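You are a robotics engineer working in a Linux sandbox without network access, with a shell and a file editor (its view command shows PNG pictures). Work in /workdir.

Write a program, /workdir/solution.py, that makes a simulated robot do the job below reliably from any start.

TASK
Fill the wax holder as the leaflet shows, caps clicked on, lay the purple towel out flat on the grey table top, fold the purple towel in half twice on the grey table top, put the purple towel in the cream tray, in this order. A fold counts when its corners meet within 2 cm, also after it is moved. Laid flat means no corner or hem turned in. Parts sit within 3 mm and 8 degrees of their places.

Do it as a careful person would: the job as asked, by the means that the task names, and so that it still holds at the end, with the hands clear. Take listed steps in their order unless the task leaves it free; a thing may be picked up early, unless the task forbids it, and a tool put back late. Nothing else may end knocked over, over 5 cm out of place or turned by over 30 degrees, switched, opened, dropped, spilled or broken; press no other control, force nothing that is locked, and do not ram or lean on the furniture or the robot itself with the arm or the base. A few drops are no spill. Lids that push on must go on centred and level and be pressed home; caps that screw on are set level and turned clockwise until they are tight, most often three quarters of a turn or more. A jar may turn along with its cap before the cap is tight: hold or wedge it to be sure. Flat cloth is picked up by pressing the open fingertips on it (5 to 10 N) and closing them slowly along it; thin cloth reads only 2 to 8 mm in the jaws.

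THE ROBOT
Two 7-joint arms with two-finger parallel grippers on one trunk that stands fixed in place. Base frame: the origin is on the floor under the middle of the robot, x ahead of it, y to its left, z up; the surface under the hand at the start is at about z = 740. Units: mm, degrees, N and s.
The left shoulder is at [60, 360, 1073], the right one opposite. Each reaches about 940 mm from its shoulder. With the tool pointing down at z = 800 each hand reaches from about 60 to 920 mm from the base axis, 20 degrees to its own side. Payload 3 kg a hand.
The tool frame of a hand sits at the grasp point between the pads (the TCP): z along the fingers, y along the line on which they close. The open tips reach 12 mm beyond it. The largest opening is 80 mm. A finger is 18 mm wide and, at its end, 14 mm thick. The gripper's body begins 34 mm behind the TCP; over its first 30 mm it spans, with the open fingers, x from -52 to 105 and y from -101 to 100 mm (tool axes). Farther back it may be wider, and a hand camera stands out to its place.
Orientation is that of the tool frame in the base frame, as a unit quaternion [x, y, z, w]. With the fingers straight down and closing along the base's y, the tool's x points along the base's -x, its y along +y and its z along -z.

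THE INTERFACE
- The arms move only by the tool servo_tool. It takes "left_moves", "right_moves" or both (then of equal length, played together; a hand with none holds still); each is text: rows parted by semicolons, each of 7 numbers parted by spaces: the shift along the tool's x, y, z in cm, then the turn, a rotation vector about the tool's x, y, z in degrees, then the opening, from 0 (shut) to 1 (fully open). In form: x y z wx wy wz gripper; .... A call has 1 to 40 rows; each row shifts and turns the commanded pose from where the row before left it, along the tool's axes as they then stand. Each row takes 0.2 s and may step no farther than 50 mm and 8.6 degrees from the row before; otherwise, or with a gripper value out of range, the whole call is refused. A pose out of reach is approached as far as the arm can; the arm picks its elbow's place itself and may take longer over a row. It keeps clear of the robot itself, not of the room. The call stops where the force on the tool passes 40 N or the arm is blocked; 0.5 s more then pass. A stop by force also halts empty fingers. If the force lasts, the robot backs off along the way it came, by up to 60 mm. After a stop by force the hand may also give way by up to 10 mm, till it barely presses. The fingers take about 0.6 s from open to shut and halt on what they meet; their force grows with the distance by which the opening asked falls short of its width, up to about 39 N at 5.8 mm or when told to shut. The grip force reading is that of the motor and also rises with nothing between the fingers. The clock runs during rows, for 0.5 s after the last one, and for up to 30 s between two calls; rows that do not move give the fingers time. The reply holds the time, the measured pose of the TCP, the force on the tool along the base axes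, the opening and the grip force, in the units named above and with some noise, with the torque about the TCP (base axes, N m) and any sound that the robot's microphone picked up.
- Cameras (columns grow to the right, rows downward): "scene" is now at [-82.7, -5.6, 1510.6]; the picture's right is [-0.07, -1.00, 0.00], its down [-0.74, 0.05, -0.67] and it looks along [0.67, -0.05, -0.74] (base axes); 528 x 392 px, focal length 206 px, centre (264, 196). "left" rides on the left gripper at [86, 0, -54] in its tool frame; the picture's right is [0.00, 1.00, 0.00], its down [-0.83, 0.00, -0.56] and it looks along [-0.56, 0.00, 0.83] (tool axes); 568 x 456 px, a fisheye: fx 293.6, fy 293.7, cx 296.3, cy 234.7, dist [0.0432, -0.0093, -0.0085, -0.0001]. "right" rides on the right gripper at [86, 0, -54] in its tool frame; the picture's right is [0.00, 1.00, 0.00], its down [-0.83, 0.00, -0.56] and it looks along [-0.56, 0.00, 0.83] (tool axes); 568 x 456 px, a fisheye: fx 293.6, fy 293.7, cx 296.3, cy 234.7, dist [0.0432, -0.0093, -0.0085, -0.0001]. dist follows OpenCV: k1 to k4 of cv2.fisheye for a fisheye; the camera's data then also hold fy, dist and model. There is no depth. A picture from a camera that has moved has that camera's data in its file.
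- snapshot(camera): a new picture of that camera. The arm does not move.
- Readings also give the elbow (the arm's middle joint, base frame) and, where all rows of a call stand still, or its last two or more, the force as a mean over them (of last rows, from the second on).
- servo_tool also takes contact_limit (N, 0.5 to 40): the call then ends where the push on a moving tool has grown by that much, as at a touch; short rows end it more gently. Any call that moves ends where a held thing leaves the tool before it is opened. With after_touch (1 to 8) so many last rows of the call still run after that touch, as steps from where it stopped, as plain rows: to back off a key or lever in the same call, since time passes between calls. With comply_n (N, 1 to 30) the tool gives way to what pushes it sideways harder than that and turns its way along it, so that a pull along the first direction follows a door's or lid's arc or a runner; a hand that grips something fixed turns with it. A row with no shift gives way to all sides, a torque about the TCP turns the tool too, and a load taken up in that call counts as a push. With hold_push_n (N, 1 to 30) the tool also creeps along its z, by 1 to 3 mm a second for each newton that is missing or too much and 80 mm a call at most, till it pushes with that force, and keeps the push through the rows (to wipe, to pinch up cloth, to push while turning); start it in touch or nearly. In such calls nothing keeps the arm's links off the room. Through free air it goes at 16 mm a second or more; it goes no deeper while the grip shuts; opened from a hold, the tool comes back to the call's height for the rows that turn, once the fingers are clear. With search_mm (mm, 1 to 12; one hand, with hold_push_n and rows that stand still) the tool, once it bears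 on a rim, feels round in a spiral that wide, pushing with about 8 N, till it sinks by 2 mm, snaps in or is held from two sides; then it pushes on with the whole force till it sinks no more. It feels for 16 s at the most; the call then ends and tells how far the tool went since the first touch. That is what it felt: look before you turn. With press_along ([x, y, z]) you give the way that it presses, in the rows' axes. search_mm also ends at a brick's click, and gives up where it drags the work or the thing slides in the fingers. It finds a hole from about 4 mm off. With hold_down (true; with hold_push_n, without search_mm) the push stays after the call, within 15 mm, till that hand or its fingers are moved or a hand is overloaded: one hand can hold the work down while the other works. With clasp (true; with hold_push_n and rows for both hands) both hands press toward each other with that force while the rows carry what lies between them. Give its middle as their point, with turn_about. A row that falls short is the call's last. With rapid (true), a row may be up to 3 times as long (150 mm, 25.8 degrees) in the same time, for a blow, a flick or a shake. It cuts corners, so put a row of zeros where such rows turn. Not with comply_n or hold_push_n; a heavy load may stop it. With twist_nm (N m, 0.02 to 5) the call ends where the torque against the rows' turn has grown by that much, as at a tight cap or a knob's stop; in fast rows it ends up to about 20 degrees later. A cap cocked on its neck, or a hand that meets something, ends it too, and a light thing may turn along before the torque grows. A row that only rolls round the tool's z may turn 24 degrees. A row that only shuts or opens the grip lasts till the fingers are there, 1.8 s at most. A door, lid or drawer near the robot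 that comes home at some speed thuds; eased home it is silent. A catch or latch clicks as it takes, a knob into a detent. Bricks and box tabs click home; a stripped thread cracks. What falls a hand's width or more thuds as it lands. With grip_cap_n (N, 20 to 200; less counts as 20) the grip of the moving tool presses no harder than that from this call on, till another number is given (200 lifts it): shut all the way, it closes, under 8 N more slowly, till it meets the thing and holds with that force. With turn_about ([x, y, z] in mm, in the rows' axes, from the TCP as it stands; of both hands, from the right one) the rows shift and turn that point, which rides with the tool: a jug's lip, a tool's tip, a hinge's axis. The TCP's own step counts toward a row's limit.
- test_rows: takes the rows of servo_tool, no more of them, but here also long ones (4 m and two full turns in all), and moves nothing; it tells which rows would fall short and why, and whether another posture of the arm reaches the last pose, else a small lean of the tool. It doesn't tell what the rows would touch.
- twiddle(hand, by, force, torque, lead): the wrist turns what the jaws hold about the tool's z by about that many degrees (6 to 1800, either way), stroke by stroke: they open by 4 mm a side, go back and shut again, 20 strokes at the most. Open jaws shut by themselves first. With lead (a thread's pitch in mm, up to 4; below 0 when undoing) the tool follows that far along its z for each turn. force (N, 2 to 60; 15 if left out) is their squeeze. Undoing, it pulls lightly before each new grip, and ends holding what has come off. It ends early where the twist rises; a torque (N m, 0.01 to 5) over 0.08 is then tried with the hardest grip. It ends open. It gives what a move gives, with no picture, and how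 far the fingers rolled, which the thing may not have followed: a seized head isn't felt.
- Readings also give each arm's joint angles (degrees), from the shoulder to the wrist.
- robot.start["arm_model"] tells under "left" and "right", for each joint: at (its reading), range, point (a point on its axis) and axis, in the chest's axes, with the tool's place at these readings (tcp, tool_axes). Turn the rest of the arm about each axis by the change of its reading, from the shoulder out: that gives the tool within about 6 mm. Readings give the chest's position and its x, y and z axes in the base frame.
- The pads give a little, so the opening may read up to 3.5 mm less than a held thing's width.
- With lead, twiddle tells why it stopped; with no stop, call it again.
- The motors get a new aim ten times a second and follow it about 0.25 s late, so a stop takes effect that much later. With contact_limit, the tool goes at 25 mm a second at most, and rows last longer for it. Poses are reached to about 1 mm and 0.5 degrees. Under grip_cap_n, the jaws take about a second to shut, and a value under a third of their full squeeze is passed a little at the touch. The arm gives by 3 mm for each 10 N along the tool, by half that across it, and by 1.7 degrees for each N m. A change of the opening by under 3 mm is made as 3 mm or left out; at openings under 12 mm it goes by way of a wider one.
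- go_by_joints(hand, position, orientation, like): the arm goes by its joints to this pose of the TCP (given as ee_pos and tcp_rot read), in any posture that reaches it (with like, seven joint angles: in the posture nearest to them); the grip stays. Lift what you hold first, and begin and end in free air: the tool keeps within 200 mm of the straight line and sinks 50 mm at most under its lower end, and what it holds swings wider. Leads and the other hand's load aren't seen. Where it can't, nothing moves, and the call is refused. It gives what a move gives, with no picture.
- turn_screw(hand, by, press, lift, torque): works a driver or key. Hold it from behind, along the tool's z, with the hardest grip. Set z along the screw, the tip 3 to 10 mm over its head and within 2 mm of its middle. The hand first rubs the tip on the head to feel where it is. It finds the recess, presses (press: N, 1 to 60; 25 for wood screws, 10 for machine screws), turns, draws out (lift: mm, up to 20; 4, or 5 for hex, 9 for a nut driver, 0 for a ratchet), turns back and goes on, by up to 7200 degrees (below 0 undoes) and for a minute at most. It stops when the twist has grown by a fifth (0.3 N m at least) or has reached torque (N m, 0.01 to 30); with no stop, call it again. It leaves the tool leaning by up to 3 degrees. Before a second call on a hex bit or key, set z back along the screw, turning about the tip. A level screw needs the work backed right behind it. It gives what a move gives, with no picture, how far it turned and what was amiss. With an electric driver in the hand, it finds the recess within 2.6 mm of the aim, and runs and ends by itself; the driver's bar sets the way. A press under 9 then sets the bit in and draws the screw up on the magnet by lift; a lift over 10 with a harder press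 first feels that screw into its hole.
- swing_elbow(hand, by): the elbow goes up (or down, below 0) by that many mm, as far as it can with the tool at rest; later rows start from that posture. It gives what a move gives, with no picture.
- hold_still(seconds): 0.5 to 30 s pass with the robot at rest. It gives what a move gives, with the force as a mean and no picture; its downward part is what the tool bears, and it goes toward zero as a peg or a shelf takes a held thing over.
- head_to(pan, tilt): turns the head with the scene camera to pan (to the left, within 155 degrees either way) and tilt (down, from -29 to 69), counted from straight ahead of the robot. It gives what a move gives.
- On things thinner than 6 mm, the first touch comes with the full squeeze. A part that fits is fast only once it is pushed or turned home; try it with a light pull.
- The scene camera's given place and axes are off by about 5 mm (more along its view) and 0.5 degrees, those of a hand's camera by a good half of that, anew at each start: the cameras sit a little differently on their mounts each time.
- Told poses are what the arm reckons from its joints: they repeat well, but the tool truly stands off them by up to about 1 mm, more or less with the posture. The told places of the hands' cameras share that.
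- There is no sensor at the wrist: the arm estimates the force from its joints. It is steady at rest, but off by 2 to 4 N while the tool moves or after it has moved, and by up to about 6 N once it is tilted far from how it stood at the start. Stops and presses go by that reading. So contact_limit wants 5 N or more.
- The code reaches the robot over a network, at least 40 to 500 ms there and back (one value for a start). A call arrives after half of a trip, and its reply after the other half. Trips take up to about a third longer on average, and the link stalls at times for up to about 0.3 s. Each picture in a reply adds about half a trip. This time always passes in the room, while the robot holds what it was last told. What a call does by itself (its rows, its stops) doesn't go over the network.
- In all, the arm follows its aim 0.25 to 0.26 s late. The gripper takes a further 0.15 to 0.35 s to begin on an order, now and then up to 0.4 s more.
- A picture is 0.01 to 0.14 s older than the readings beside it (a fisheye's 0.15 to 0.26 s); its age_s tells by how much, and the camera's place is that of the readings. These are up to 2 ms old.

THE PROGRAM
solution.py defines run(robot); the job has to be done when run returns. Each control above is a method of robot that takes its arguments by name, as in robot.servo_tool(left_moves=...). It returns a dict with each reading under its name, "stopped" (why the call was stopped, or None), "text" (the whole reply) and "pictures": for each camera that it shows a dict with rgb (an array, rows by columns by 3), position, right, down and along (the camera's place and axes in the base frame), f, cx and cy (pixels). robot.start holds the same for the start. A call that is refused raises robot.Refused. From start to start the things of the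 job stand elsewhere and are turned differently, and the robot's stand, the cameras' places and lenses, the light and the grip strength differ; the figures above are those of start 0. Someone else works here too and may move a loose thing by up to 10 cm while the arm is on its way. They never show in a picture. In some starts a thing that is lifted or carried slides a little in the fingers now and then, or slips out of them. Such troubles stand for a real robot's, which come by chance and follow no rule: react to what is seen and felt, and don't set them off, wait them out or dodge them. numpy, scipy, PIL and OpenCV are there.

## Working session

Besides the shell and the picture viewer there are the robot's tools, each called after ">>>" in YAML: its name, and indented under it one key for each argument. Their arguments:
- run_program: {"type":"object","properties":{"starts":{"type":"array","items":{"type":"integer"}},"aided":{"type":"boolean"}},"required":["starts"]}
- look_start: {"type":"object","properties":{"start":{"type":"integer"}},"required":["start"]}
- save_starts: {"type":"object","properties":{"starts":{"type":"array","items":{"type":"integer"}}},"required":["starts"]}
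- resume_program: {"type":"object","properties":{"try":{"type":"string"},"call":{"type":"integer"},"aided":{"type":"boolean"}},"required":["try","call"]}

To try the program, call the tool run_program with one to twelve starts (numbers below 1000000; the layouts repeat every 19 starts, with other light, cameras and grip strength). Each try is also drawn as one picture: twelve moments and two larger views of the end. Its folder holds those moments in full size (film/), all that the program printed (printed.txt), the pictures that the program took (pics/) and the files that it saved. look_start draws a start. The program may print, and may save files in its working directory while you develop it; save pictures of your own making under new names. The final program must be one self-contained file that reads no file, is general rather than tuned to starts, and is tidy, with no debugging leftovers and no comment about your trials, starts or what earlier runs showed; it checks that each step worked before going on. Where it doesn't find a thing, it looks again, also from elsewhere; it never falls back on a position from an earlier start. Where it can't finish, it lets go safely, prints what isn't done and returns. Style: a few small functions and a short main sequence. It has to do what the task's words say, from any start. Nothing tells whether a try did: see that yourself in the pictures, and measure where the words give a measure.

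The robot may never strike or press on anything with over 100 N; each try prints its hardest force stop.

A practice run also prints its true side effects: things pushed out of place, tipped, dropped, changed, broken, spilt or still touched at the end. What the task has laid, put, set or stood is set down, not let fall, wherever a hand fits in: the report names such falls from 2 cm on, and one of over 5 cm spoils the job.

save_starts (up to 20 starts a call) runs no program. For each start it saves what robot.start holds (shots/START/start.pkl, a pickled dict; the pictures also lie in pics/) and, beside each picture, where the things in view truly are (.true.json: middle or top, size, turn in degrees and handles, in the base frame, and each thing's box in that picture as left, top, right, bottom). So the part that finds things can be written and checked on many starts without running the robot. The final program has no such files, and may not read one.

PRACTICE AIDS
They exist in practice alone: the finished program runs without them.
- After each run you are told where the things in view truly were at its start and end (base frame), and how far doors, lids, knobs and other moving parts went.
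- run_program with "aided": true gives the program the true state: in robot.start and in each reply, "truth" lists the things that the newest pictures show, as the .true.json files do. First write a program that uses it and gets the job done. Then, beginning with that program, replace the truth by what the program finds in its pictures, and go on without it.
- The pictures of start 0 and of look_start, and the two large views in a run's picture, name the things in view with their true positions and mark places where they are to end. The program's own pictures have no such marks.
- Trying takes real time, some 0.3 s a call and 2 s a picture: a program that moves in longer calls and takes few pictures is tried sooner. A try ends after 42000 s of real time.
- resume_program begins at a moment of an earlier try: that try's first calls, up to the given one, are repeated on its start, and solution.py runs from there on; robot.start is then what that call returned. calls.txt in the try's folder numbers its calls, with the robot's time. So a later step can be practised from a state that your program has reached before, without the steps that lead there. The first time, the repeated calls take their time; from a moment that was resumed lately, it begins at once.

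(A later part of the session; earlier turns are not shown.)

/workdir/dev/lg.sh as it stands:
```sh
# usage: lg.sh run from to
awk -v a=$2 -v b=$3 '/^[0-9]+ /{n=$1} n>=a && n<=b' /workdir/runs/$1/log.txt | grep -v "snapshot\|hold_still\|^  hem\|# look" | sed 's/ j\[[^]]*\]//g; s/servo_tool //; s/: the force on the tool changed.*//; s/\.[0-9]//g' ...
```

>>> resume_program:
  try: "110_start350"
  call: 666
  aided: true

```text
start 350: the program crashed; ended at 1437 s after 233 calls; force stops 0; side effects: wx towel on the floor; picture: runs/111_start350/film.png
truly, at the start (base frame, mm): wooden holder middle [625.0, 268.0, 757.0], turned 163.0 degrees; yellow wax cartridge middle [762.0, 199.0, 800.0], turned 17.0 degrees; pink wax cartridge middle [770.0, 124.0, 800.0], turned 64.0 degrees; green oil bottle middle [787.0, 475.0, 788.0], turned -71.0 degrees; blue talc shaker middle [633.0, 405.0, 780.0], turned 47.0 degrees; cartridge cap middle [747.0, 306.0, 753.0], turned 80.0 degrees; cartridge cap middle [918.0, 272.0, 753.0], turned 3.0 degrees; talc cap middle [586.0, 77.0, 748.0], turned 122.0 degrees; purple towel middle [681.0, -72.0, 769.0], its own corners [[637.0, -151.0, 743.0], [716.0, -71.0, 743.0], [747.0, 61.0, 754.0], [556.0, -68.0, 744.0]], 25% lying open; grey table top top [860.0, -50.0, 740.0], turned -90.0 degrees; cream tray inside top [665.0, -385.0, 744.0], turned -90.0 degrees; cream tray middle [665.0, -385.0, 754.0], turned -90.0 degrees
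truly, at the end (base frame, mm): wooden holder middle [625.0, 268.0, 757.0], turned 163.0 degrees; yellow wax cartridge middle [651.0, 227.0, 806.0], turned -17.0 degrees; pink wax cartridge middle [582.0, 247.0, 806.0], turned 163.0 degrees; green oil bottle middle [667.0, 281.0, 794.0], turned -135.0 degrees; blue talc shaker middle [599.0, 304.0, 786.0], turned 16.0 degrees; cartridge cap middle [582.0, 247.0, 859.0], turned 163.0 degrees; cartridge cap middle [651.0, 227.0, 859.0], turned 163.0 degrees; talc cap middle [599.0, 304.0, 825.0], turned 93.0 degrees; purple towel middle [482.0, -74.0, 15.0], its own corners [[321.0, -155.0, 5.0], [533.0, -211.0, 22.0], [558.0, -141.0, 3.0], [477.0, 112.0, 3.0]], 42% lying open; grey table top top [860.0, -50.0, 740.0], turned -90.0 degrees; cream tray inside top [665.0, -385.0, 744.0], turned -90.0 degrees; cream tray middle [665.0, -385.0, 754.0], turned -90.0 degrees; waxing leaflet middle [1093.0, 67.0, 873.0], turned -84.0 degrees
['[720,29,1000]', '[719,-190,1000]'] 45
looking again: the towel's corner can't be taken
looking again: the towel is not in view
looking again: the towel is not in view
looking again: the towel is not in view
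looking again: the towel is not in view
looking again: the towel is not in view
looking again: the towel is not in view
looking again: the towel is not in view
looking again: the towel is not in view
looking again: the towel is not in view
looking again: the towel is not in view
looking again: the towel is not in view
looking again: the towel is not in view
looking again: the towel is not in view
looking again: the towel is not in view
looking again: the towel is not in view
looking again: the towel is not in view
looking again: the towel is not in view
looking again: the towel is not in view
looking again: the towel is not in view
looking again: the towel is not in view
Traceback (most recent call last):
  File "solution.py", line 2161, in run
    o = fold(bench, lay_flat(bench), FIRST_FOLD); o = spin(bench, o); print('spun', SPY[0].n, ri(sides_of(corners_in(o))))
                    ~~~~~~~~^^^^^^^
  File "solution.py", line 1685, in lay_flat
    raise Failed("the towel does not lie flat")
<run_path>.Failed: the towel does not lie flat
```

```bash
cd /workdir; W=130 sh dev/lg.sh 111_start350 0 40 | grep -v "test_rows\|#" | head -14
```

```text
1 {} | l n12 [634,-44,958] F[-0,-0,0] w79/0 | r n12 [538,101,955] F[-0,-0,1] w79/0 t1171 ['left hand out of reach, approached as f
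2 {} | r n26 [538,101,955] F[-0,-0,1] w79/0 t1172 ['right hand out of reach, approached as far as the arm can: row 2 (row 2: the a
16 {} | r n2 [478,101,924] F[0,0,-0] w79/0 t1175 []
17 {} | r n26 [476,67,925] F[-0,-0,0] w79/0 t1177 ['right hand out of reach, approached as far as the arm can: row 4 (row 4: the a
32 {} | r n2 [417,67,895] F[0,-0,1] w79/0 t1180 []
33 {} | r n26 [417,54,909] F[-1,-0,0] w79/0 t1181 ['right hand out of reach, approached as far as the arm can: row 3 (row 3: the a
38 {} | r n4 [357,-36,878] F[-1,-1,1] w79/0 t1183 []
39 {} | r n23 [481,-519,1062] F[-1,1,-1] w79/0 t1189 []
40 go_by_joints {'hand': 'right', 'position': [481, -519, 1062], 'like': [0, 0, 0, 130, 0, 55, 0], 'orientation': [-00099999550003
```

```bash
cd /workdir && W=170 sh dev/lg.sh 111_start350 30 115; wc -l src/*.py
```

```text
30 test_rows {} tNone ['right hand would fall short: row 1 (row 1: the arm would meet the other arm; short by 162 mm and 0 degrees; no clear posture reaches the last pose
31 test_rows {} tNone ['every row is in reach']
32 {} | r n2 [417,67,895] F[0,-0,1] w79/0 t1180 []
33 {} | r n26 [417,54,909] F[-1,-0,0] w79/0 t1181 ['right hand out of reach, approached as far as the arm can: row 3 (row 3: the arm would meet the other arm; short by 19
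34 test_rows {} tNone ['right hand would fall short: row 1 (row 1: the arm would meet the other arm; short by 162 mm and 0 degrees; another posture of the arm reaches the
35 test_rows {} tNone ['right hand would fall short: row 1 (row 1: the arm would meet the other arm; short by 107 mm and 0 degrees; another posture of the arm reaches the
36 test_rows {} tNone ['right hand would fall short: row 1 (row 1: the arm would meet the other arm; short by 140 mm and 0 degrees; no clear posture reaches the last pose
37 test_rows {} tNone ['every row is in reach']
38 {} | r n4 [357,-36,878] F[-1,-1,1] w79/0 t1183 []
39 {} | r n23 [481,-519,1062] F[-1,1,-1] w79/0 t1189 []
40 go_by_joints {'hand': 'right', 'position': [481, -519, 1062], 'like': [0, 0, 0, 130, 0, 55, 0], 'orientation': [-0009999955000303748, 0999955000303749, -00199999100006
41 {} | l n14 [719,29,1000] F[-1,-0,-0] w79/0 | r n14 [719,-190,1000] F[0,-0,1] w79/0 t1199 []
46 {} | l n2 [720,30,1000] F[-1,-0,0] w79/0 | r n2 [720,-189,999] F[-2,-1,-0] w79/0 t1203 []
   # OVER d004 seen [[577,-52],[565,-107],[871,-168],[929,-12]] sides [57,312,167,355] area 038 own [[804,-165,743],[805,-24,743],[551,-76,746],[744,-104,744]] open 06 ga
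   # lies_flat 0s False
   # draw_nearer 0s False
   # choose_corners 0s [('left', '34', '[751,-2]', '88', 1), ('right', '18', '[553,-77]', '164', -1)]
51 {} | r n19 [480,-520,1057] F[-0,-0,-0] w79/0 t1211 []
52 go_by_joints {'hand': 'right', 'position': [480, -520, 1057], 'like': [0, 0, 0, 130, 0, 55, 0], 'orientation': [-0009999850003374916, 0999850003374916, 001999970000674
53 test_rows {} tNone ['every row is in reach']
54 {} | l n14 [745,-30,841] F[-1,-0,0] w51/0 t1216 []
57 {} | l n3 [743,-29,785] F[-0,-0,1] w51/0 t1218 []
58 {'contact_limit': 10} | l n7 [745,-28,763] F[-0,-0,3] w51/0 t1221 ["stopped in row 7 (left hand)
59 {'hold_push_n': 7} | l n4 [746,-28,762] F[-0,-0,6] w51/0 t1222 []
60 {} | l n3 [744,-28,759] F[0,-0,6] w51/0 t1224 []
61 {'hold_push_n': 7} | l n4 [744,-28,759] F[-0,0,6] w51/0 t1225 []
62 {'hold_push_n': 7} | l n1 [745,-29,758] F[-1,-0,7] w8/11 t1231 []
63 {} | l n3 [742,-27,776] F[-0,0,0] w7/10 t1232 []
64 {} | l n1 [742,-28,776] F[-0,-0,0] w7/10 t1233 []
   # pinch 42s True
65 {} | l n3 [733,-30,805] F[0,-1,0] w7/10 t1234 []
66 test_rows {} tNone ['every row is in reach']
67 test_rows {} tNone ['every row is in reach']
68 {} | r n22 [582,-79,840] F[0,-2,1] w51/0 t1240 []
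71 {} | r n4 [591,-56,831] F[-0,1,-1] w51/0 t1242 ['right hand out of reach, approached as far as the arm can: row 2 (row 2: the arm would meet the other arm; short by 23
   # pinch 3s False
72 test_rows {} tNone ['right hand would fall short: row 1, 2, 3, 4 (row 1: the arm would meet the other arm; short by 70 mm and 0 degrees; no clear posture reaches the l
73 test_rows {} tNone ['right hand would fall short: row 1, 2, 3, 4 (row 1: the arm would meet the other arm; short by 70 mm and 0 degrees; no clear posture reaches the l
74 test_rows {} tNone ['right hand would fall short: row 1, 2, 3, 4 (row 1: the arm would meet the other arm; short by 70 mm and 0 degrees; no clear posture reaches the l
75 test_rows {} tNone ['right hand would fall short: row 1, 2, 3, 4 (row 1: the arm would meet the other arm; short by 70 mm and 0 degrees; no clear posture reaches the l
76 test_rows {} tNone ['right hand would fall short: row 1, 2, 3, 4 (row 1: the arm would meet the other arm; short by 70 mm and 0 degrees; another posture of the arm rea
77 test_rows {} tNone ['right hand would fall short: row 1, 2, 3, 4 (row 1: the arm would meet the other arm; short by 70 mm and 0 degrees; no clear posture reaches the l
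78 test_rows {} tNone ['right hand would fall short: row 1, 2, 3, 4 (row 1: the arm would meet the other arm; short by 70 mm and 0 degrees; no clear posture reaches the l
79 test_rows {} tNone ['right hand would fall short: row 1, 2, 3, 4 (row 1: the arm would meet the other arm; short by 70 mm and 0 degrees; no clear posture reaches the l
80 test_rows {} tNone ['right hand would fall short: row 1, 2, 3, 4 (row 1: the arm would meet the other arm; short by 70 mm and 0 degrees; no clear posture reaches the l
81 test_rows {} tNone ['right hand would fall short: row 1, 2, 3, 4 (row 1: the arm would meet the other arm; short by 70 mm and 0 degrees; no clear posture reaches the l
82 test_rows {} tNone ['right hand would fall short: row 1, 2, 3, 4 (row 1: the arm would meet the other arm; short by 70 mm and 0 degrees; no clear posture reaches the l
83 test_rows {} tNone ['right hand would fall short: row 1, 2, 3, 4 (row 1: the arm would meet the other arm; short by 70 mm and 0 degrees; no clear posture reaches the l
84 test_rows {} tNone ['right hand would fall short: row 1, 2, 3, 4 (row 1: the arm would meet the other arm; short by 70 mm and 0 degrees; no clear posture reaches the l
85 test_rows {} tNone ['right hand would fall short: row 1, 2, 3, 4 (row 1: the arm would meet the other arm; short by 70 mm and 0 degrees; no clear posture reaches the l
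86 test_rows {} tNone ['right hand would fall short: row 1, 2, 3, 4 (row 1: the arm would meet the other arm; short by 70 mm and 0 degrees; another posture of the arm rea
   # take_corners RAISED Surprise("the towel's corner can't be taken")
87 {} | r n25 [591,-56,844] F[0,-0,0] w51/0 t1246 ['right hand out of reach, approached as far as the arm can: row 1 (row 1: the arm would meet the other arm; short by 13
88 test_rows {} tNone ['every row is in reach']
89 {} | r n5 [531,-147,964] F[-0,-1,-0] w51/0 t1247 []
90 {} | r n18 [478,-520,1060] F[-0,-0,-0] w51/0 t1252 []
91 go_by_joints {'hand': 'right', 'position': [478, -520, 1060], 'like': [0, 0, 0, 130, 0, 55, 0], 'orientation': [0, 0999975000093752, 0009999975000093751, 0019999950000
92 {} | l n15 [676,-43,1040] F[0,0,-0] w7/8 t1256 []
93 {} | l n9 [620,-54,1179] F[-1,0,0] w7/8 t1259 []
   # hang 16s 0
94 {} | l n40 [651,-55,905] F[-0,0,0] w6/6 t1267 []
95 {} | l n13 [546,-55,769] F[1,0,4] w6/6 t1271 []
   # REL d006 [('[546,-56,769]', 6)]
96 {} | l n11 [493,-55,853] F[-1,-0,-0] w26/0 t1274 []
97 {} | l n16 [710,55,999] F[-1,-0,0] w80/0 | r n16 [711,-165,999] F[0,-0,0] w79/0 t1277 []
   # OVER d008 seen [[456,-6],[498,-177],[811,-16],[741,95]] sides [176,352,131,302] area 018 own [[816,20,751],[606,-54,743],[519,-56,746],[576,-87,745]] open 05 gaps [2
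   # lies_flat 0s False
   # draw_nearer 0s False
   # choose_corners 0s [('left', '9', '[814,20]', '15', -1), ('right', '27', '[538,-169]', '-85', 1)]
102 {} | r n19 [479,-519,1061] F[-0,-0,-0] w79/0 t1286 []
103 go_by_joints {'hand': 'right', 'position': [479, -519, 1061], 'like': [0, 0, 0, 130, 0, 55, 0], 'orientation': [0, 099999500000375, 0, -000999999500000375]} t1286 []
104 test_rows {} tNone ['every row is in reach']
105 {} | l n14 [787,8,839] F[-1,0,-0] w52/0 t1290 []
108 {} | l n3 [786,8,785] F[-1,-0,-0] w52/0 t1293 []
109 {'contact_limit': 10} | l n7 [786,8,757] F[-1,1,5] w52/0 t1295 []
110 {'hold_push_n': 7} | l n4 [786,8,757] F[-2,1,6] w52/0 t1297 []
111 {'hold_push_n': 7} | l n1 [787,8,757] F[-0,0,6] w5/15 t1300 []
112 {} | l n3 [785,9,774] F[-0,0,0] w4/38 t1301 []
113 {} | l n1 [785,8,774] F[-0,0,0] w4/38 t1302 []
   # pinch 21s True
114 {} | l n5 [774,-0,806] F[-1,-0,0] w4/39 t1304 []
115 test_rows {} tNone ['every row is in reach']
  247 src/a_core.py
  122 src/b_things.py
  269 src/c_vision.py
  133 src/d_plan.py
  492 src/e_holder.py
   91 src/f_sight.py
  331 src/f_towel.py
  246 src/f_wfold.py
   30 src/g_main.py
 1961 total
```

```bash
cd /workdir && cat src/f_towel.py
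```

```text
# ---------------------------------------------------------------- handling the towel

AHEAD, ACROSS = np.eye(3)[:2]
PINCH_LEVEL = TABLE + 15
TRAY_HALF, TRAY_FLOOR = (117.5, 137.5), 4
# The course that lays the hanging towel toward the robot: how far ahead of the near hem's place, and how high.
COURSE = [(440, 1180), (440, 1155), (300, 1050), (185, 950), (97, 850), (60, 795), (40, 768)]
Corner = namedtuple("Corner", "hand tip hem")


def leaning(hand, pos, rot, most=55):
    """A pose of the tool, leant ahead or back as little as lets the arm reach it with ease."""
    poses = [(abs(angle), Pose(pos, about("y", angle) * rot)) for angle in sorted(range(-most, most + 1, 5), key=abs)]
    return min(poses, key=lambda pose: 1.5 * pose[0] + strain(hand, pose[1]))[1]


def lane_of(bench):
    """The right and left bounds of the free stretch of table between the tray and the holder."""
    return bench.tray.apply(TRAY.skin)[:, 1].max(), bench.holder.apply(HOLDER.skin)[:, 1].min()


def tray_frame(bench):
    """The tray's frame, with x to the right, where the folded towel's open side goes, and y ahead, where its hems go."""
    return bench.tray * standing(0, 0, -90, 0)


def from_tray(bench, points):
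    return tray_frame(bench).inv().apply(np.insert(points, 2, TABLE, axis=1))[:, :2]


def within_rim(bench, points):
    """How far points lie inside the tray's rim."""
    return (TRAY_HALF - abs(from_tray(bench, points))).min(1)


def leaflet_foot(bench, y):
    """How far ahead the towel can lie at a place in the lane."""
    ends = bench.leaflet.apply(LEAFLET.solids[0].corners[[2, 1]])
    return np.interp([y - TOWEL_WIDTH / 2, y + TOWEL_WIDTH / 2], ends[:, 1], ends[:, 0]).min()


def far_limit(bench, y):
    """How far ahead the upright hands can work at a place in the lane."""
    return min(745, leaflet_foot(bench, y) - 105)


def towel_place(bench):
    """Where the middle of the flat towel's near hem is to lie, for the hands to work on it most easily."""
    right, left = lane_of(bench)
    spaces, options = [bench.space(hand=hand) for hand in SIDE], []
    for y in np.arange(right + 155, max(left - 150, right + 160), 8):
        x, far = min(max(bench.corner[0] + 20, 300), leaflet_foot(bench, y) - TOWEL_LENGTH - 3), far_limit(bench, y)
        costs = [space.cost(Pose(np.array([ahead, y + side * 125, z]), facing(-90 * side)), 50)
                 for space, side in zip(spaces, SIDE.values())
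                 for ahead, z in ((x + 15, 760), (x + 60, 795), (x + 100, 850), (far - 90, 850), (far - 35, 772))]
        options.append((np.minimum(costs, 200).sum() + abs(y) / 5 + max(0, right + 195 - y), x, y))
    return np.array(min(options)[1:])


def carry(bench, ways, **limits):
    """Move hands that hold the towel."""
    arrived = bench.rig.move(ways, **{"step": 18, **limits})
    if not all(bench.rig.holds(hand) for hand in ways):
        raise Surprise("the towel slipped out")
    return arrived


def look_down(bench):
    """The views of both hands from above the towel."""
    rig, above = bench.rig, at(np.clip(bench.towel, [400, -330], [720, 250]), 1000)

    def hover():
        return rig.move({hand: [Way(at(rig.pos(hand), max(rig.pos(hand)[2], 950))),
                                Way(*leaning(hand, above + 110 * side * ACROSS, facing(-90 * side, -10)), 80)]
                         for hand, side in SIDE.items()})

    arrived = hover()
    for hand in sorted(SIDE, key=lambda hand: rig.pos(hand)[0]):
        if not arrived or rig.wound(hand, 70):
            bench.park(hand)
            arrived = hover()
    return [rig.look(hand) for hand in SIDE]


def overlook(bench, height=4):
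    """Find the towel's outline at a height above the table."""
    for _ in range(3):
        middle, bench.views = bench.towel, look_down(bench)
        outline = towel_outline(bench.views, middle, height)
        bench.towel = (outline.min(0) + outline.max(0)) / 2
        if np.linalg.norm(bench.towel - middle) < 70:
            break
    return outline


def release(bench, hands, opening, onward=np.zeros(3)):
    """Open the jaws, the trailing finger at rest, and leave upward, brushing the hem onward."""
    rig = bench.rig
    stops = np.add([(0, 0), (0, 0), (0, 0), (0, 12), (40, 20), (40, 85)], [opening / 2, 0])
    rig.move({hand: [Way(*leaning(hand, rig.pos(hand) + by * onward + lift * UP, rig.rot(hand), 20 * (lift > 0)), opening)
                     for by, lift in stops] for hand in hands}, step=20)


def slide(bench, starts, ways):
    """Press on the cloth with the open fingertips and slide it over the table."""
    rig, hands = bench.rig, list(starts)
    if rig.move({hand: [Way(*start.raised(130), 80), Way(*start.raised(20))] for hand, start in starts.items()}):
        rig.move({hand: [Way(*start)] for hand, start in starts.items()}, step=5, contact_limit=6)
        rig.stay(hands, rows=4, hold_push_n=4)
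        rig.move({hand: [Way(at(way.pos, rig.pos(hand)[2]), way.rot) for way in ways[hand]] for hand in hands},
                 step=12, turn=6, hold_push_n=4)
        release(bench, hands, 80)


def pinch(bench, tools, opening, outward=None):
    """Press the open fingertips on the cloth and shut them along it; tell whether all hands hold it.

    Where a finger comes to stand on a heap, the hand leans till the outward one is down on the table.
    """
    rig, hands = bench.rig, list(tools)
    if not rig.move({hand: [Way(*tool.raised(70), opening), Way(*tool.raised(30))] for hand, tool in tools.items()}):
        return False
    rig.move({hand: [Way(*tool)] for hand, tool in tools.items()}, step=5, contact_limit=10)
    rig.stay(hands, rows=4, hold_push_n=7)
    for hand, tool in tools.items():
        heap = min(18, rig.pos(hand)[2] - tool.pos[2])
        if outward is not None and heap > 3:
            lean = np.degrees((heap + 2) / opening) * np.sign(tool.rot.apply(ACROSS)[:2] @ outward)
            rig.move({hand: [Way(rig.pos(hand) - 0.3 * heap * UP, tool.rot * about("x", lean))]}, turn=4)
            rig.stay([hand], rows=4, hold_push_n=7)
    rig.stay(hands, 0, hold_push_n=7)
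    rig.move({hand: [Way(at(tool.pos, rig.pos(hand)[2] + 22))] for hand, tool in tools.items()}, step=10)
    rig.stay(hands, 0)
    if all(map(rig.holds, hands)):
        return True
    release(bench, hands, opening)


def corner_pinch(tip, turn, tilt):
    """The pose of the tool at a corner, turned from its bisector toward one of the hems."""
    inward = heading(tip.outward) + 180
    return Pose(at(tip.point, PINCH_LEVEL) + about("z", inward + turn / 4).apply([29, 0, 0]), facing(inward + turn, tilt))


def corner_pinches(bench, hand, tip, hem):
    """Turns and tilts with which a hand can take a corner, the best first; hem is 1 or -1 for the hem to close across."""
    space, options = bench.space(hand=hand), []
    for turn, tilt in product((-60, -45, -30, 30, 45, 60), range(-30, 41, 10)):
        cost = space.cost(corner_pinch(tip, turn, tilt).raised(4), 60)
        options.append((cost + abs(tilt) + 2 * min(abs(turn + 45 * hem), 50), turn, tilt))
    return ranked(options)


def choose_corners(bench, outline, tried):
    """The likeliest two corners of a short hem, the far one first; failing that, one corner to draw the towel out by.

    What was tried before on a towel that lay much the same way counts for less.
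    """
    options, corners = [], {hand: [] for hand in SIDE}
    for tip in tips_of(outline):
        doubt = tip.doubt + 16 * bulk_at(bench.views, tip) + 30 * (tip.point[0] < bench.corner[0])
        for hand, hem in product(SIDE, (1, -1)):
            for cost, _, _ in corner_pinches(bench, hand, tip, hem)[:1]:
                corners[hand].append((doubt + cost / 12, Corner(hand, tip, hem)))
                options.append((doubt + cost / 12 + 65, [Corner(hand, tip, hem)]))
    for (one, left), (other, right) in product(*corners.values()):
        length, span = left.hem * (right.tip.index - left.tip.index) % len(outline), left.tip.point - right.tip.point
        if left.hem != right.hem and np.linalg.norm(span) > 170 and span[1] > -0.2 * abs(span[0]):
            misfit = max((length - 295) / 5, (275 - length) / 8, 0)
            options.append((one + other + misfit + 4 * right.hem, [left, right][::1 if span[0] > 0 else -1]))

    def mark(chosen):
        return np.r_[np.mean([corner.tip.point for corner in chosen], axis=0), 100 * len(chosen), 1000 * area_of(outline)]

    options = [(cost + 30 * sum(np.allclose(mark(chosen), old, atol=40) for old in tried), chosen) for cost, chosen in options]
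    if not options:
        raise Surprise("the towel can't be reached")
    tried.append(mark(ranked(options)[0][1]))
    return ranked(options)[0][1]


def approach(rig, hand, tool):
    return [Way(at(rig.pos(hand), 915)), Way(at(tool.pos, 915), tool.rot, 52), Way(at(tool.pos, 840)), Way(*tool)]


def clear_pinch(bench, hand, tip, hem, among):
    """The first of the best pinches at a corner that the arm reaches, with room to spare beside the other arm."""
    rig = bench.rig
    spare = 25 * rig.holds(OTHER[hand]) * SIDE[OTHER[hand]] * ACROSS
    for _, *grip in corner_pinches(bench, hand, tip, hem)[:among]:
        tool = corner_pinch(tip, *grip)
        if rig.can(hand, approach(rig, hand, Pose(tool.pos + spare, tool.rot))):
            return grip


def take_corner(bench, hand, tip, hem):
    """Pinch a corner, with a fresh close look before each try."""
    rig = bench.rig
    for opening in (52, 58, 46):
        grip = clear_pinch(bench, hand, tip, hem, 15)
        if grip is None or not rig.move({hand: approach(rig, hand, corner_pinch(tip, *grip))[:-1]}):
            break
        tips = tips_of(towel_outline([rig.look(hand)], tip.point, 6))
        again = min(tips, key=lambda one: one.doubt + np.linalg.norm(one.point - tip.point) / 2, default=None)
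        if again is None or np.linalg.norm(again.point - tip.point) > 55:
            break
        tip, swing = again, wrap(heading(again.outward) - heading(tip.outward))
        tool = corner_pinch(tip, grip[0] - swing + np.clip(swing, -15, 15), grip[1])
        if gap(fingers(opening), tool.inv().apply(bench.space(hand=hand).obstacles)) < 3:
            break
        if pinch(bench, {hand: tool}, opening, tip.outward):
            return
    raise Surprise("the towel's corner can't be taken")


def make_room(bench, corner):
    """Swing and lean the hand that holds one corner aside, as far as the other hand needs for the next."""
    hand, pivot = OTHER[corner.hand], at(corner.tip.point, 805)
    needed = corner_pinch(corner.tip, *corner_pinches(bench, *corner)[0][1:])
    hem, space = 0.95 * (at(bench.rig.pos(hand), 805) - pivot), bench.space(hand=hand)
    for swing in (0, 15, 30, 50, 75):
        swung, options = about("z", np.clip(wrap(90 * SIDE[hand] - heading(hem)), -swing, swing)).apply(hem), []
        for twist, lean in product((-25, 0, 25), (0, 12, 24)):
            aside = leaning(hand, pivot + swung, about("x", -lean * SIDE[hand]) * facing(heading(-swung) + twist), 20)
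            room = min(gap(BODY, needed.raised(by).inv().apply(aside.apply(HAND.skin))) for by in (0, 80, 160))
            options.append((space.cost(aside, 20) + abs(lean - min(swing, 24)) / 2 + 3 * max(0, 45 - room), aside))
        for cost, aside in ranked(options)[:1]:
            if cost < 60 + swing and carry(bench, {hand: [Way(*aside)]}) and clear_pinch(bench, *corner, 3):
                return


def take_corners(bench, corners):
    bench.park(OTHER[corners[0].hand])
    take_corner(bench, *corners[0])
    for corner in corners[1:]:
        make_room(bench, corner)
        take_corner(bench, *corner)


def take_off_tray(bench, outline):
    """Pinch a towel that has come to lie on the tray, well away from the rim."""
    contour = outline.astype(np.float32)
    spots = bench.towel + np.mgrid[-150:151:15, -150:151:15].reshape(2, -1).T
    inside = np.array([cv2.pointPolygonTest(contour, tuple(spot), True) for spot in spots])
    spot = spots[np.argmax(np.minimum(inside, abs(within_rim(bench, spots)) - 45))]
    bench.use("right")
    tool = Pose(at(spot, PINCH_LEVEL + 4), facing(90))
    if bench.rig.move({"right": approach(bench.rig, "right", tool)[:-1]}):
        pinch(bench, {"right": tool}, 60)


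def draw_nearer(bench, outline):
    """Slide a spread towel whose best corners lie too far ahead toward the robot; tell whether that was needed."""
    corners = corners_in(outline)
    near_flaw, _, far_flaw, _ = abs(sides_of(corners) - TOWEL_WIDTH) + [
        doubt_at(outline, corners[i]) + doubt_at(outline, corners[i - 3]) for i in range(4)]
    y = corners[2:, 1].mean()
    by = corners[2:, 0].max() - far_limit(bench, y) - 35
    if by < 15 or far_flaw > min(45, near_flaw - 15) or area_of(outline) < 0.6:
        return False
    starts = {hand: Pose(np.array([far_limit(bench, y) - 5, y + 85 * side, PINCH_LEVEL]), facing(-90 * side))
              for hand, side in SIDE.items()}
    slide(bench, starts, {hand: [Way(start.pos - by * AHEAD)] for hand, start in starts.items()})
    return True


def abreast(hands, x, y, z, span):
    """Ways that hold the towel's corners side by side, with the jaws across the hem, as far ahead as they reach."""
    ways = {hand: Way(*leaning(hand, np.array([x, y + SIDE[hand] * span / 2, z]), facing(-90 * SIDE[hand])))
            for hand in hands}
    if x > 700 and max(strain(hand, way) for hand, way in ways.items()) > 28:
        return abreast(hands, x - 10, y, z, span)
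    return ways


def in_step(stops):
    """Each hand's ways, from a list of stops for the hands together."""
    return {hand: [stop[hand] for stop in stops] for hand in stops[0]}


def hang(bench, hands):
    """Lift the held corners till the towel hangs, and stretch the hem between them; return the hands' span."""
    rig, y, span = bench.rig, bench.place[1], 190 * (len(hands) - 1)
    x = np.clip(bench.place[0] + 200, 500, 620)
    lifted, ends = {hand: Way(at(rig.pos(hand), 900), rig.rot(hand)) for hand in hands}, abreast(hands, x, y, 1180, span)
    half = {hand: path(hand, lifted[hand], [ends[hand]], np.inf, np.inf, 2)[0] for hand in hands}
    middle = np.mean([way.pos for way in half.values()], axis=0)
    half = {hand: Way(middle + max(span / 2, np.linalg.norm(way.pos - middle)) * unit(way.pos - middle), way.rot)
            for hand, way in half.items()}
    close = np.linalg.norm(lifted[hands[0]].pos - lifted[hands[-1]].pos) < span - 20
    if carry(bench, in_step([lifted, half]), **{"contact_limit": 15} if close else {}) and carry(bench, in_step([ends])) and span:
        carry(bench, in_step([abreast(hands, x, y, 1180, 290)]), step=2, contact_limit=5)
        span = rig.pos("left")[1] - rig.pos("right")[1] - 6
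    return span


def lay_down(bench):
    """Lay what the hands hold of the towel at its place, drawing it toward the robot."""
    for _ in SIDE:
        hands = [hand for hand in SIDE if bench.rig.holds(hand)]
        if not hands:
            return
        x, y = bench.place
        with looking_again():
            if len(hands) == 1:
                bench.park(OTHER[hands[0]])
            span = hang(bench, hands)
            stops = [abreast(hands, min(x + ahead, 945 if span else 860), y, z, span) for ahead, z in COURSE]
            if not (carry(bench, in_step(stops), step=15) or carry(bench, in_step(stops[-3:]))):
                carry(bench, {hand: [Way(at(bench.rig.pos(hand), 790))] for hand in hands})
            release(bench, hands, 26, -AHEAD)
            bench.towel = np.array([x + TOWEL_LENGTH / 2, y])


def lay_flat(bench):
    """Lay the towel out, again if need be, till it is flat; return its outline."""
    tried = []
    for _ in range(22):
        with looking_again():
            outline = overlook(bench)
            if lies_flat(outline):
                return outline
            if within_rim(bench, outline).max() > 12:
                take_off_tray(bench, outline)
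            else:
                outline = overlook(bench) if draw_nearer(bench, outline) else outline
                take_corners(bench, choose_corners(bench, outline, tried))
        lay_down(bench)
    raise Failed("the towel does not lie flat")
```

```bash
cd /workdir && W=170 sh dev/lg.sh 111_start350 115 175 | grep -v test_rows; ls runs/111_start350 | head -40
```

```text
117 {} | r n20 [541,-140,839] F[-0,-1,-0] w51/0 t1309 []
120 {} | r n3 [563,-143,785] F[-0,0,2] w51/0 t1312 []
121 {'contact_limit': 10} | r n7 [562,-143,764] F[-1,-1,2] w51/0 t1314 ["stopped in row 7 (right hand)
122 {'hold_push_n': 7} | r n4 [562,-143,763] F[0,0,8] w51/0 t1316 []
123 {} | r n3 [562,-143,759] F[1,-3,6] w51/0 t1317 []
124 {'hold_push_n': 7} | r n4 [562,-143,759] F[2,-3,6] w51/0 t1318 []
125 {'hold_push_n': 7} | r n1 [562,-142,762] F[-3,-0,9] w13/38 t1321 []
126 {} | r n3 [560,-143,780] F[0,-0,0] w12/38 t1322 []
127 {} | r n1 [560,-143,780] F[0,-0,0] w12/38 t1323 []
   # pinch 45s True
   # take_corners 95s None
128 {} | l n16 [697,20,1040] F[0,0,-0] w4/38 | r n16 [590,-144,1039] F[-1,-0,-0] w12/36 t1328 []
129 {} | l n9 [619,39,1179] F[-0,0,0] w4/38 | r n9 [619,-150,1180] F[0,-1,0] w11/34 t1330 []
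130 {'contact_limit': 5} | l n26 [619,88,1179] F[-0,-0,0] w4/39 | r n26 [619,-200,1180] F[0,-1,1] w11/33 t1337 []
   # hang 61s 283
131 {} | l n40 [732,86,986] F[-1,-0,1] w4/38 | r n40 [732,-197,986] F[-0,-0,1] w10/30 t1346 []
132 {} | l n21 [544,88,769] F[-0,-0,-0] w4/38 | r n21 [547,-195,774] F[4,-1,12] w10/31 t1351 []
   # REL d010 [('[544,88,770]', 4), ('[548,-196,775]', 10)]
133 {} | l n11 [491,88,854] F[-0,-0,0] w26/0 | r n11 [492,-196,854] F[-0,-0,-1] w26/0 t1353 []
134 {} | l n10 [710,53,999] F[-1,0,-0] w80/0 | r n10 [710,-165,1000] F[-1,-1,1] w79/0 t1356 []
139 {} | l n2 [710,55,1000] F[-1,0,0] w80/0 | r n2 [710,-165,999] F[1,-0,1] w79/0 t1360 []
144 {} | l n2 [710,54,999] F[-1,0,0] w80/0 | r n2 [710,-165,1000] F[-1,-0,-0] w79/0 t1365 []
149 {} | l n2 [710,54,1000] F[-2,1,0] w80/0 | r n2 [710,-165,999] F[-1,-1,-0] w79/0 t1369 []
154 {} | l n2 [710,54,999] F[-2,0,0] w80/0 | r n2 [710,-165,999] F[0,-0,0] w79/0 t1373 []
159 {} | l n2 [710,55,1000] F[-1,0,0] w80/0 | r n2 [710,-165,1000] F[0,-0,1] w79/0 t1377 []
164 {} | l n2 [711,54,1000] F[-1,0,0] w80/0 | r n2 [711,-164,999] F[-1,-1,0] w79/0 t1381 []
169 {} | l n2 [710,54,999] F[-1,1,0] w80/0 | r n2 [709,-165,1000] F[-0,-0,1] w79/0 t1385 []
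174 {} | l n2 [710,54,1000] F[-1,0,0] w80/0 | r n2 [710,-164,1000] F[-1,0,2] w79/0 t1389 []
calls.txt
d001.pkl
d002.pkl
d003.pkl
d004.pkl
d005.pkl
d006.pkl
d007.pkl
d008.pkl
d009.pkl
d010.pkl
d011.pkl
d012.pkl
d013.pkl
d014.pkl
d015.pkl
d016.pkl
d017.pkl
d018.pkl
d019.pkl
d020.pkl
d021.pkl
d022.pkl
d023.pkl
d024.pkl
d025.pkl
d026.pkl
d027.pkl
d028.pkl
d029.pkl
d030.pkl
d031.pkl
d032.pkl
d033.pkl
d034.pkl
d035.pkl
d036.pkl
d037.pkl
d038.pkl
d039.pkl
```

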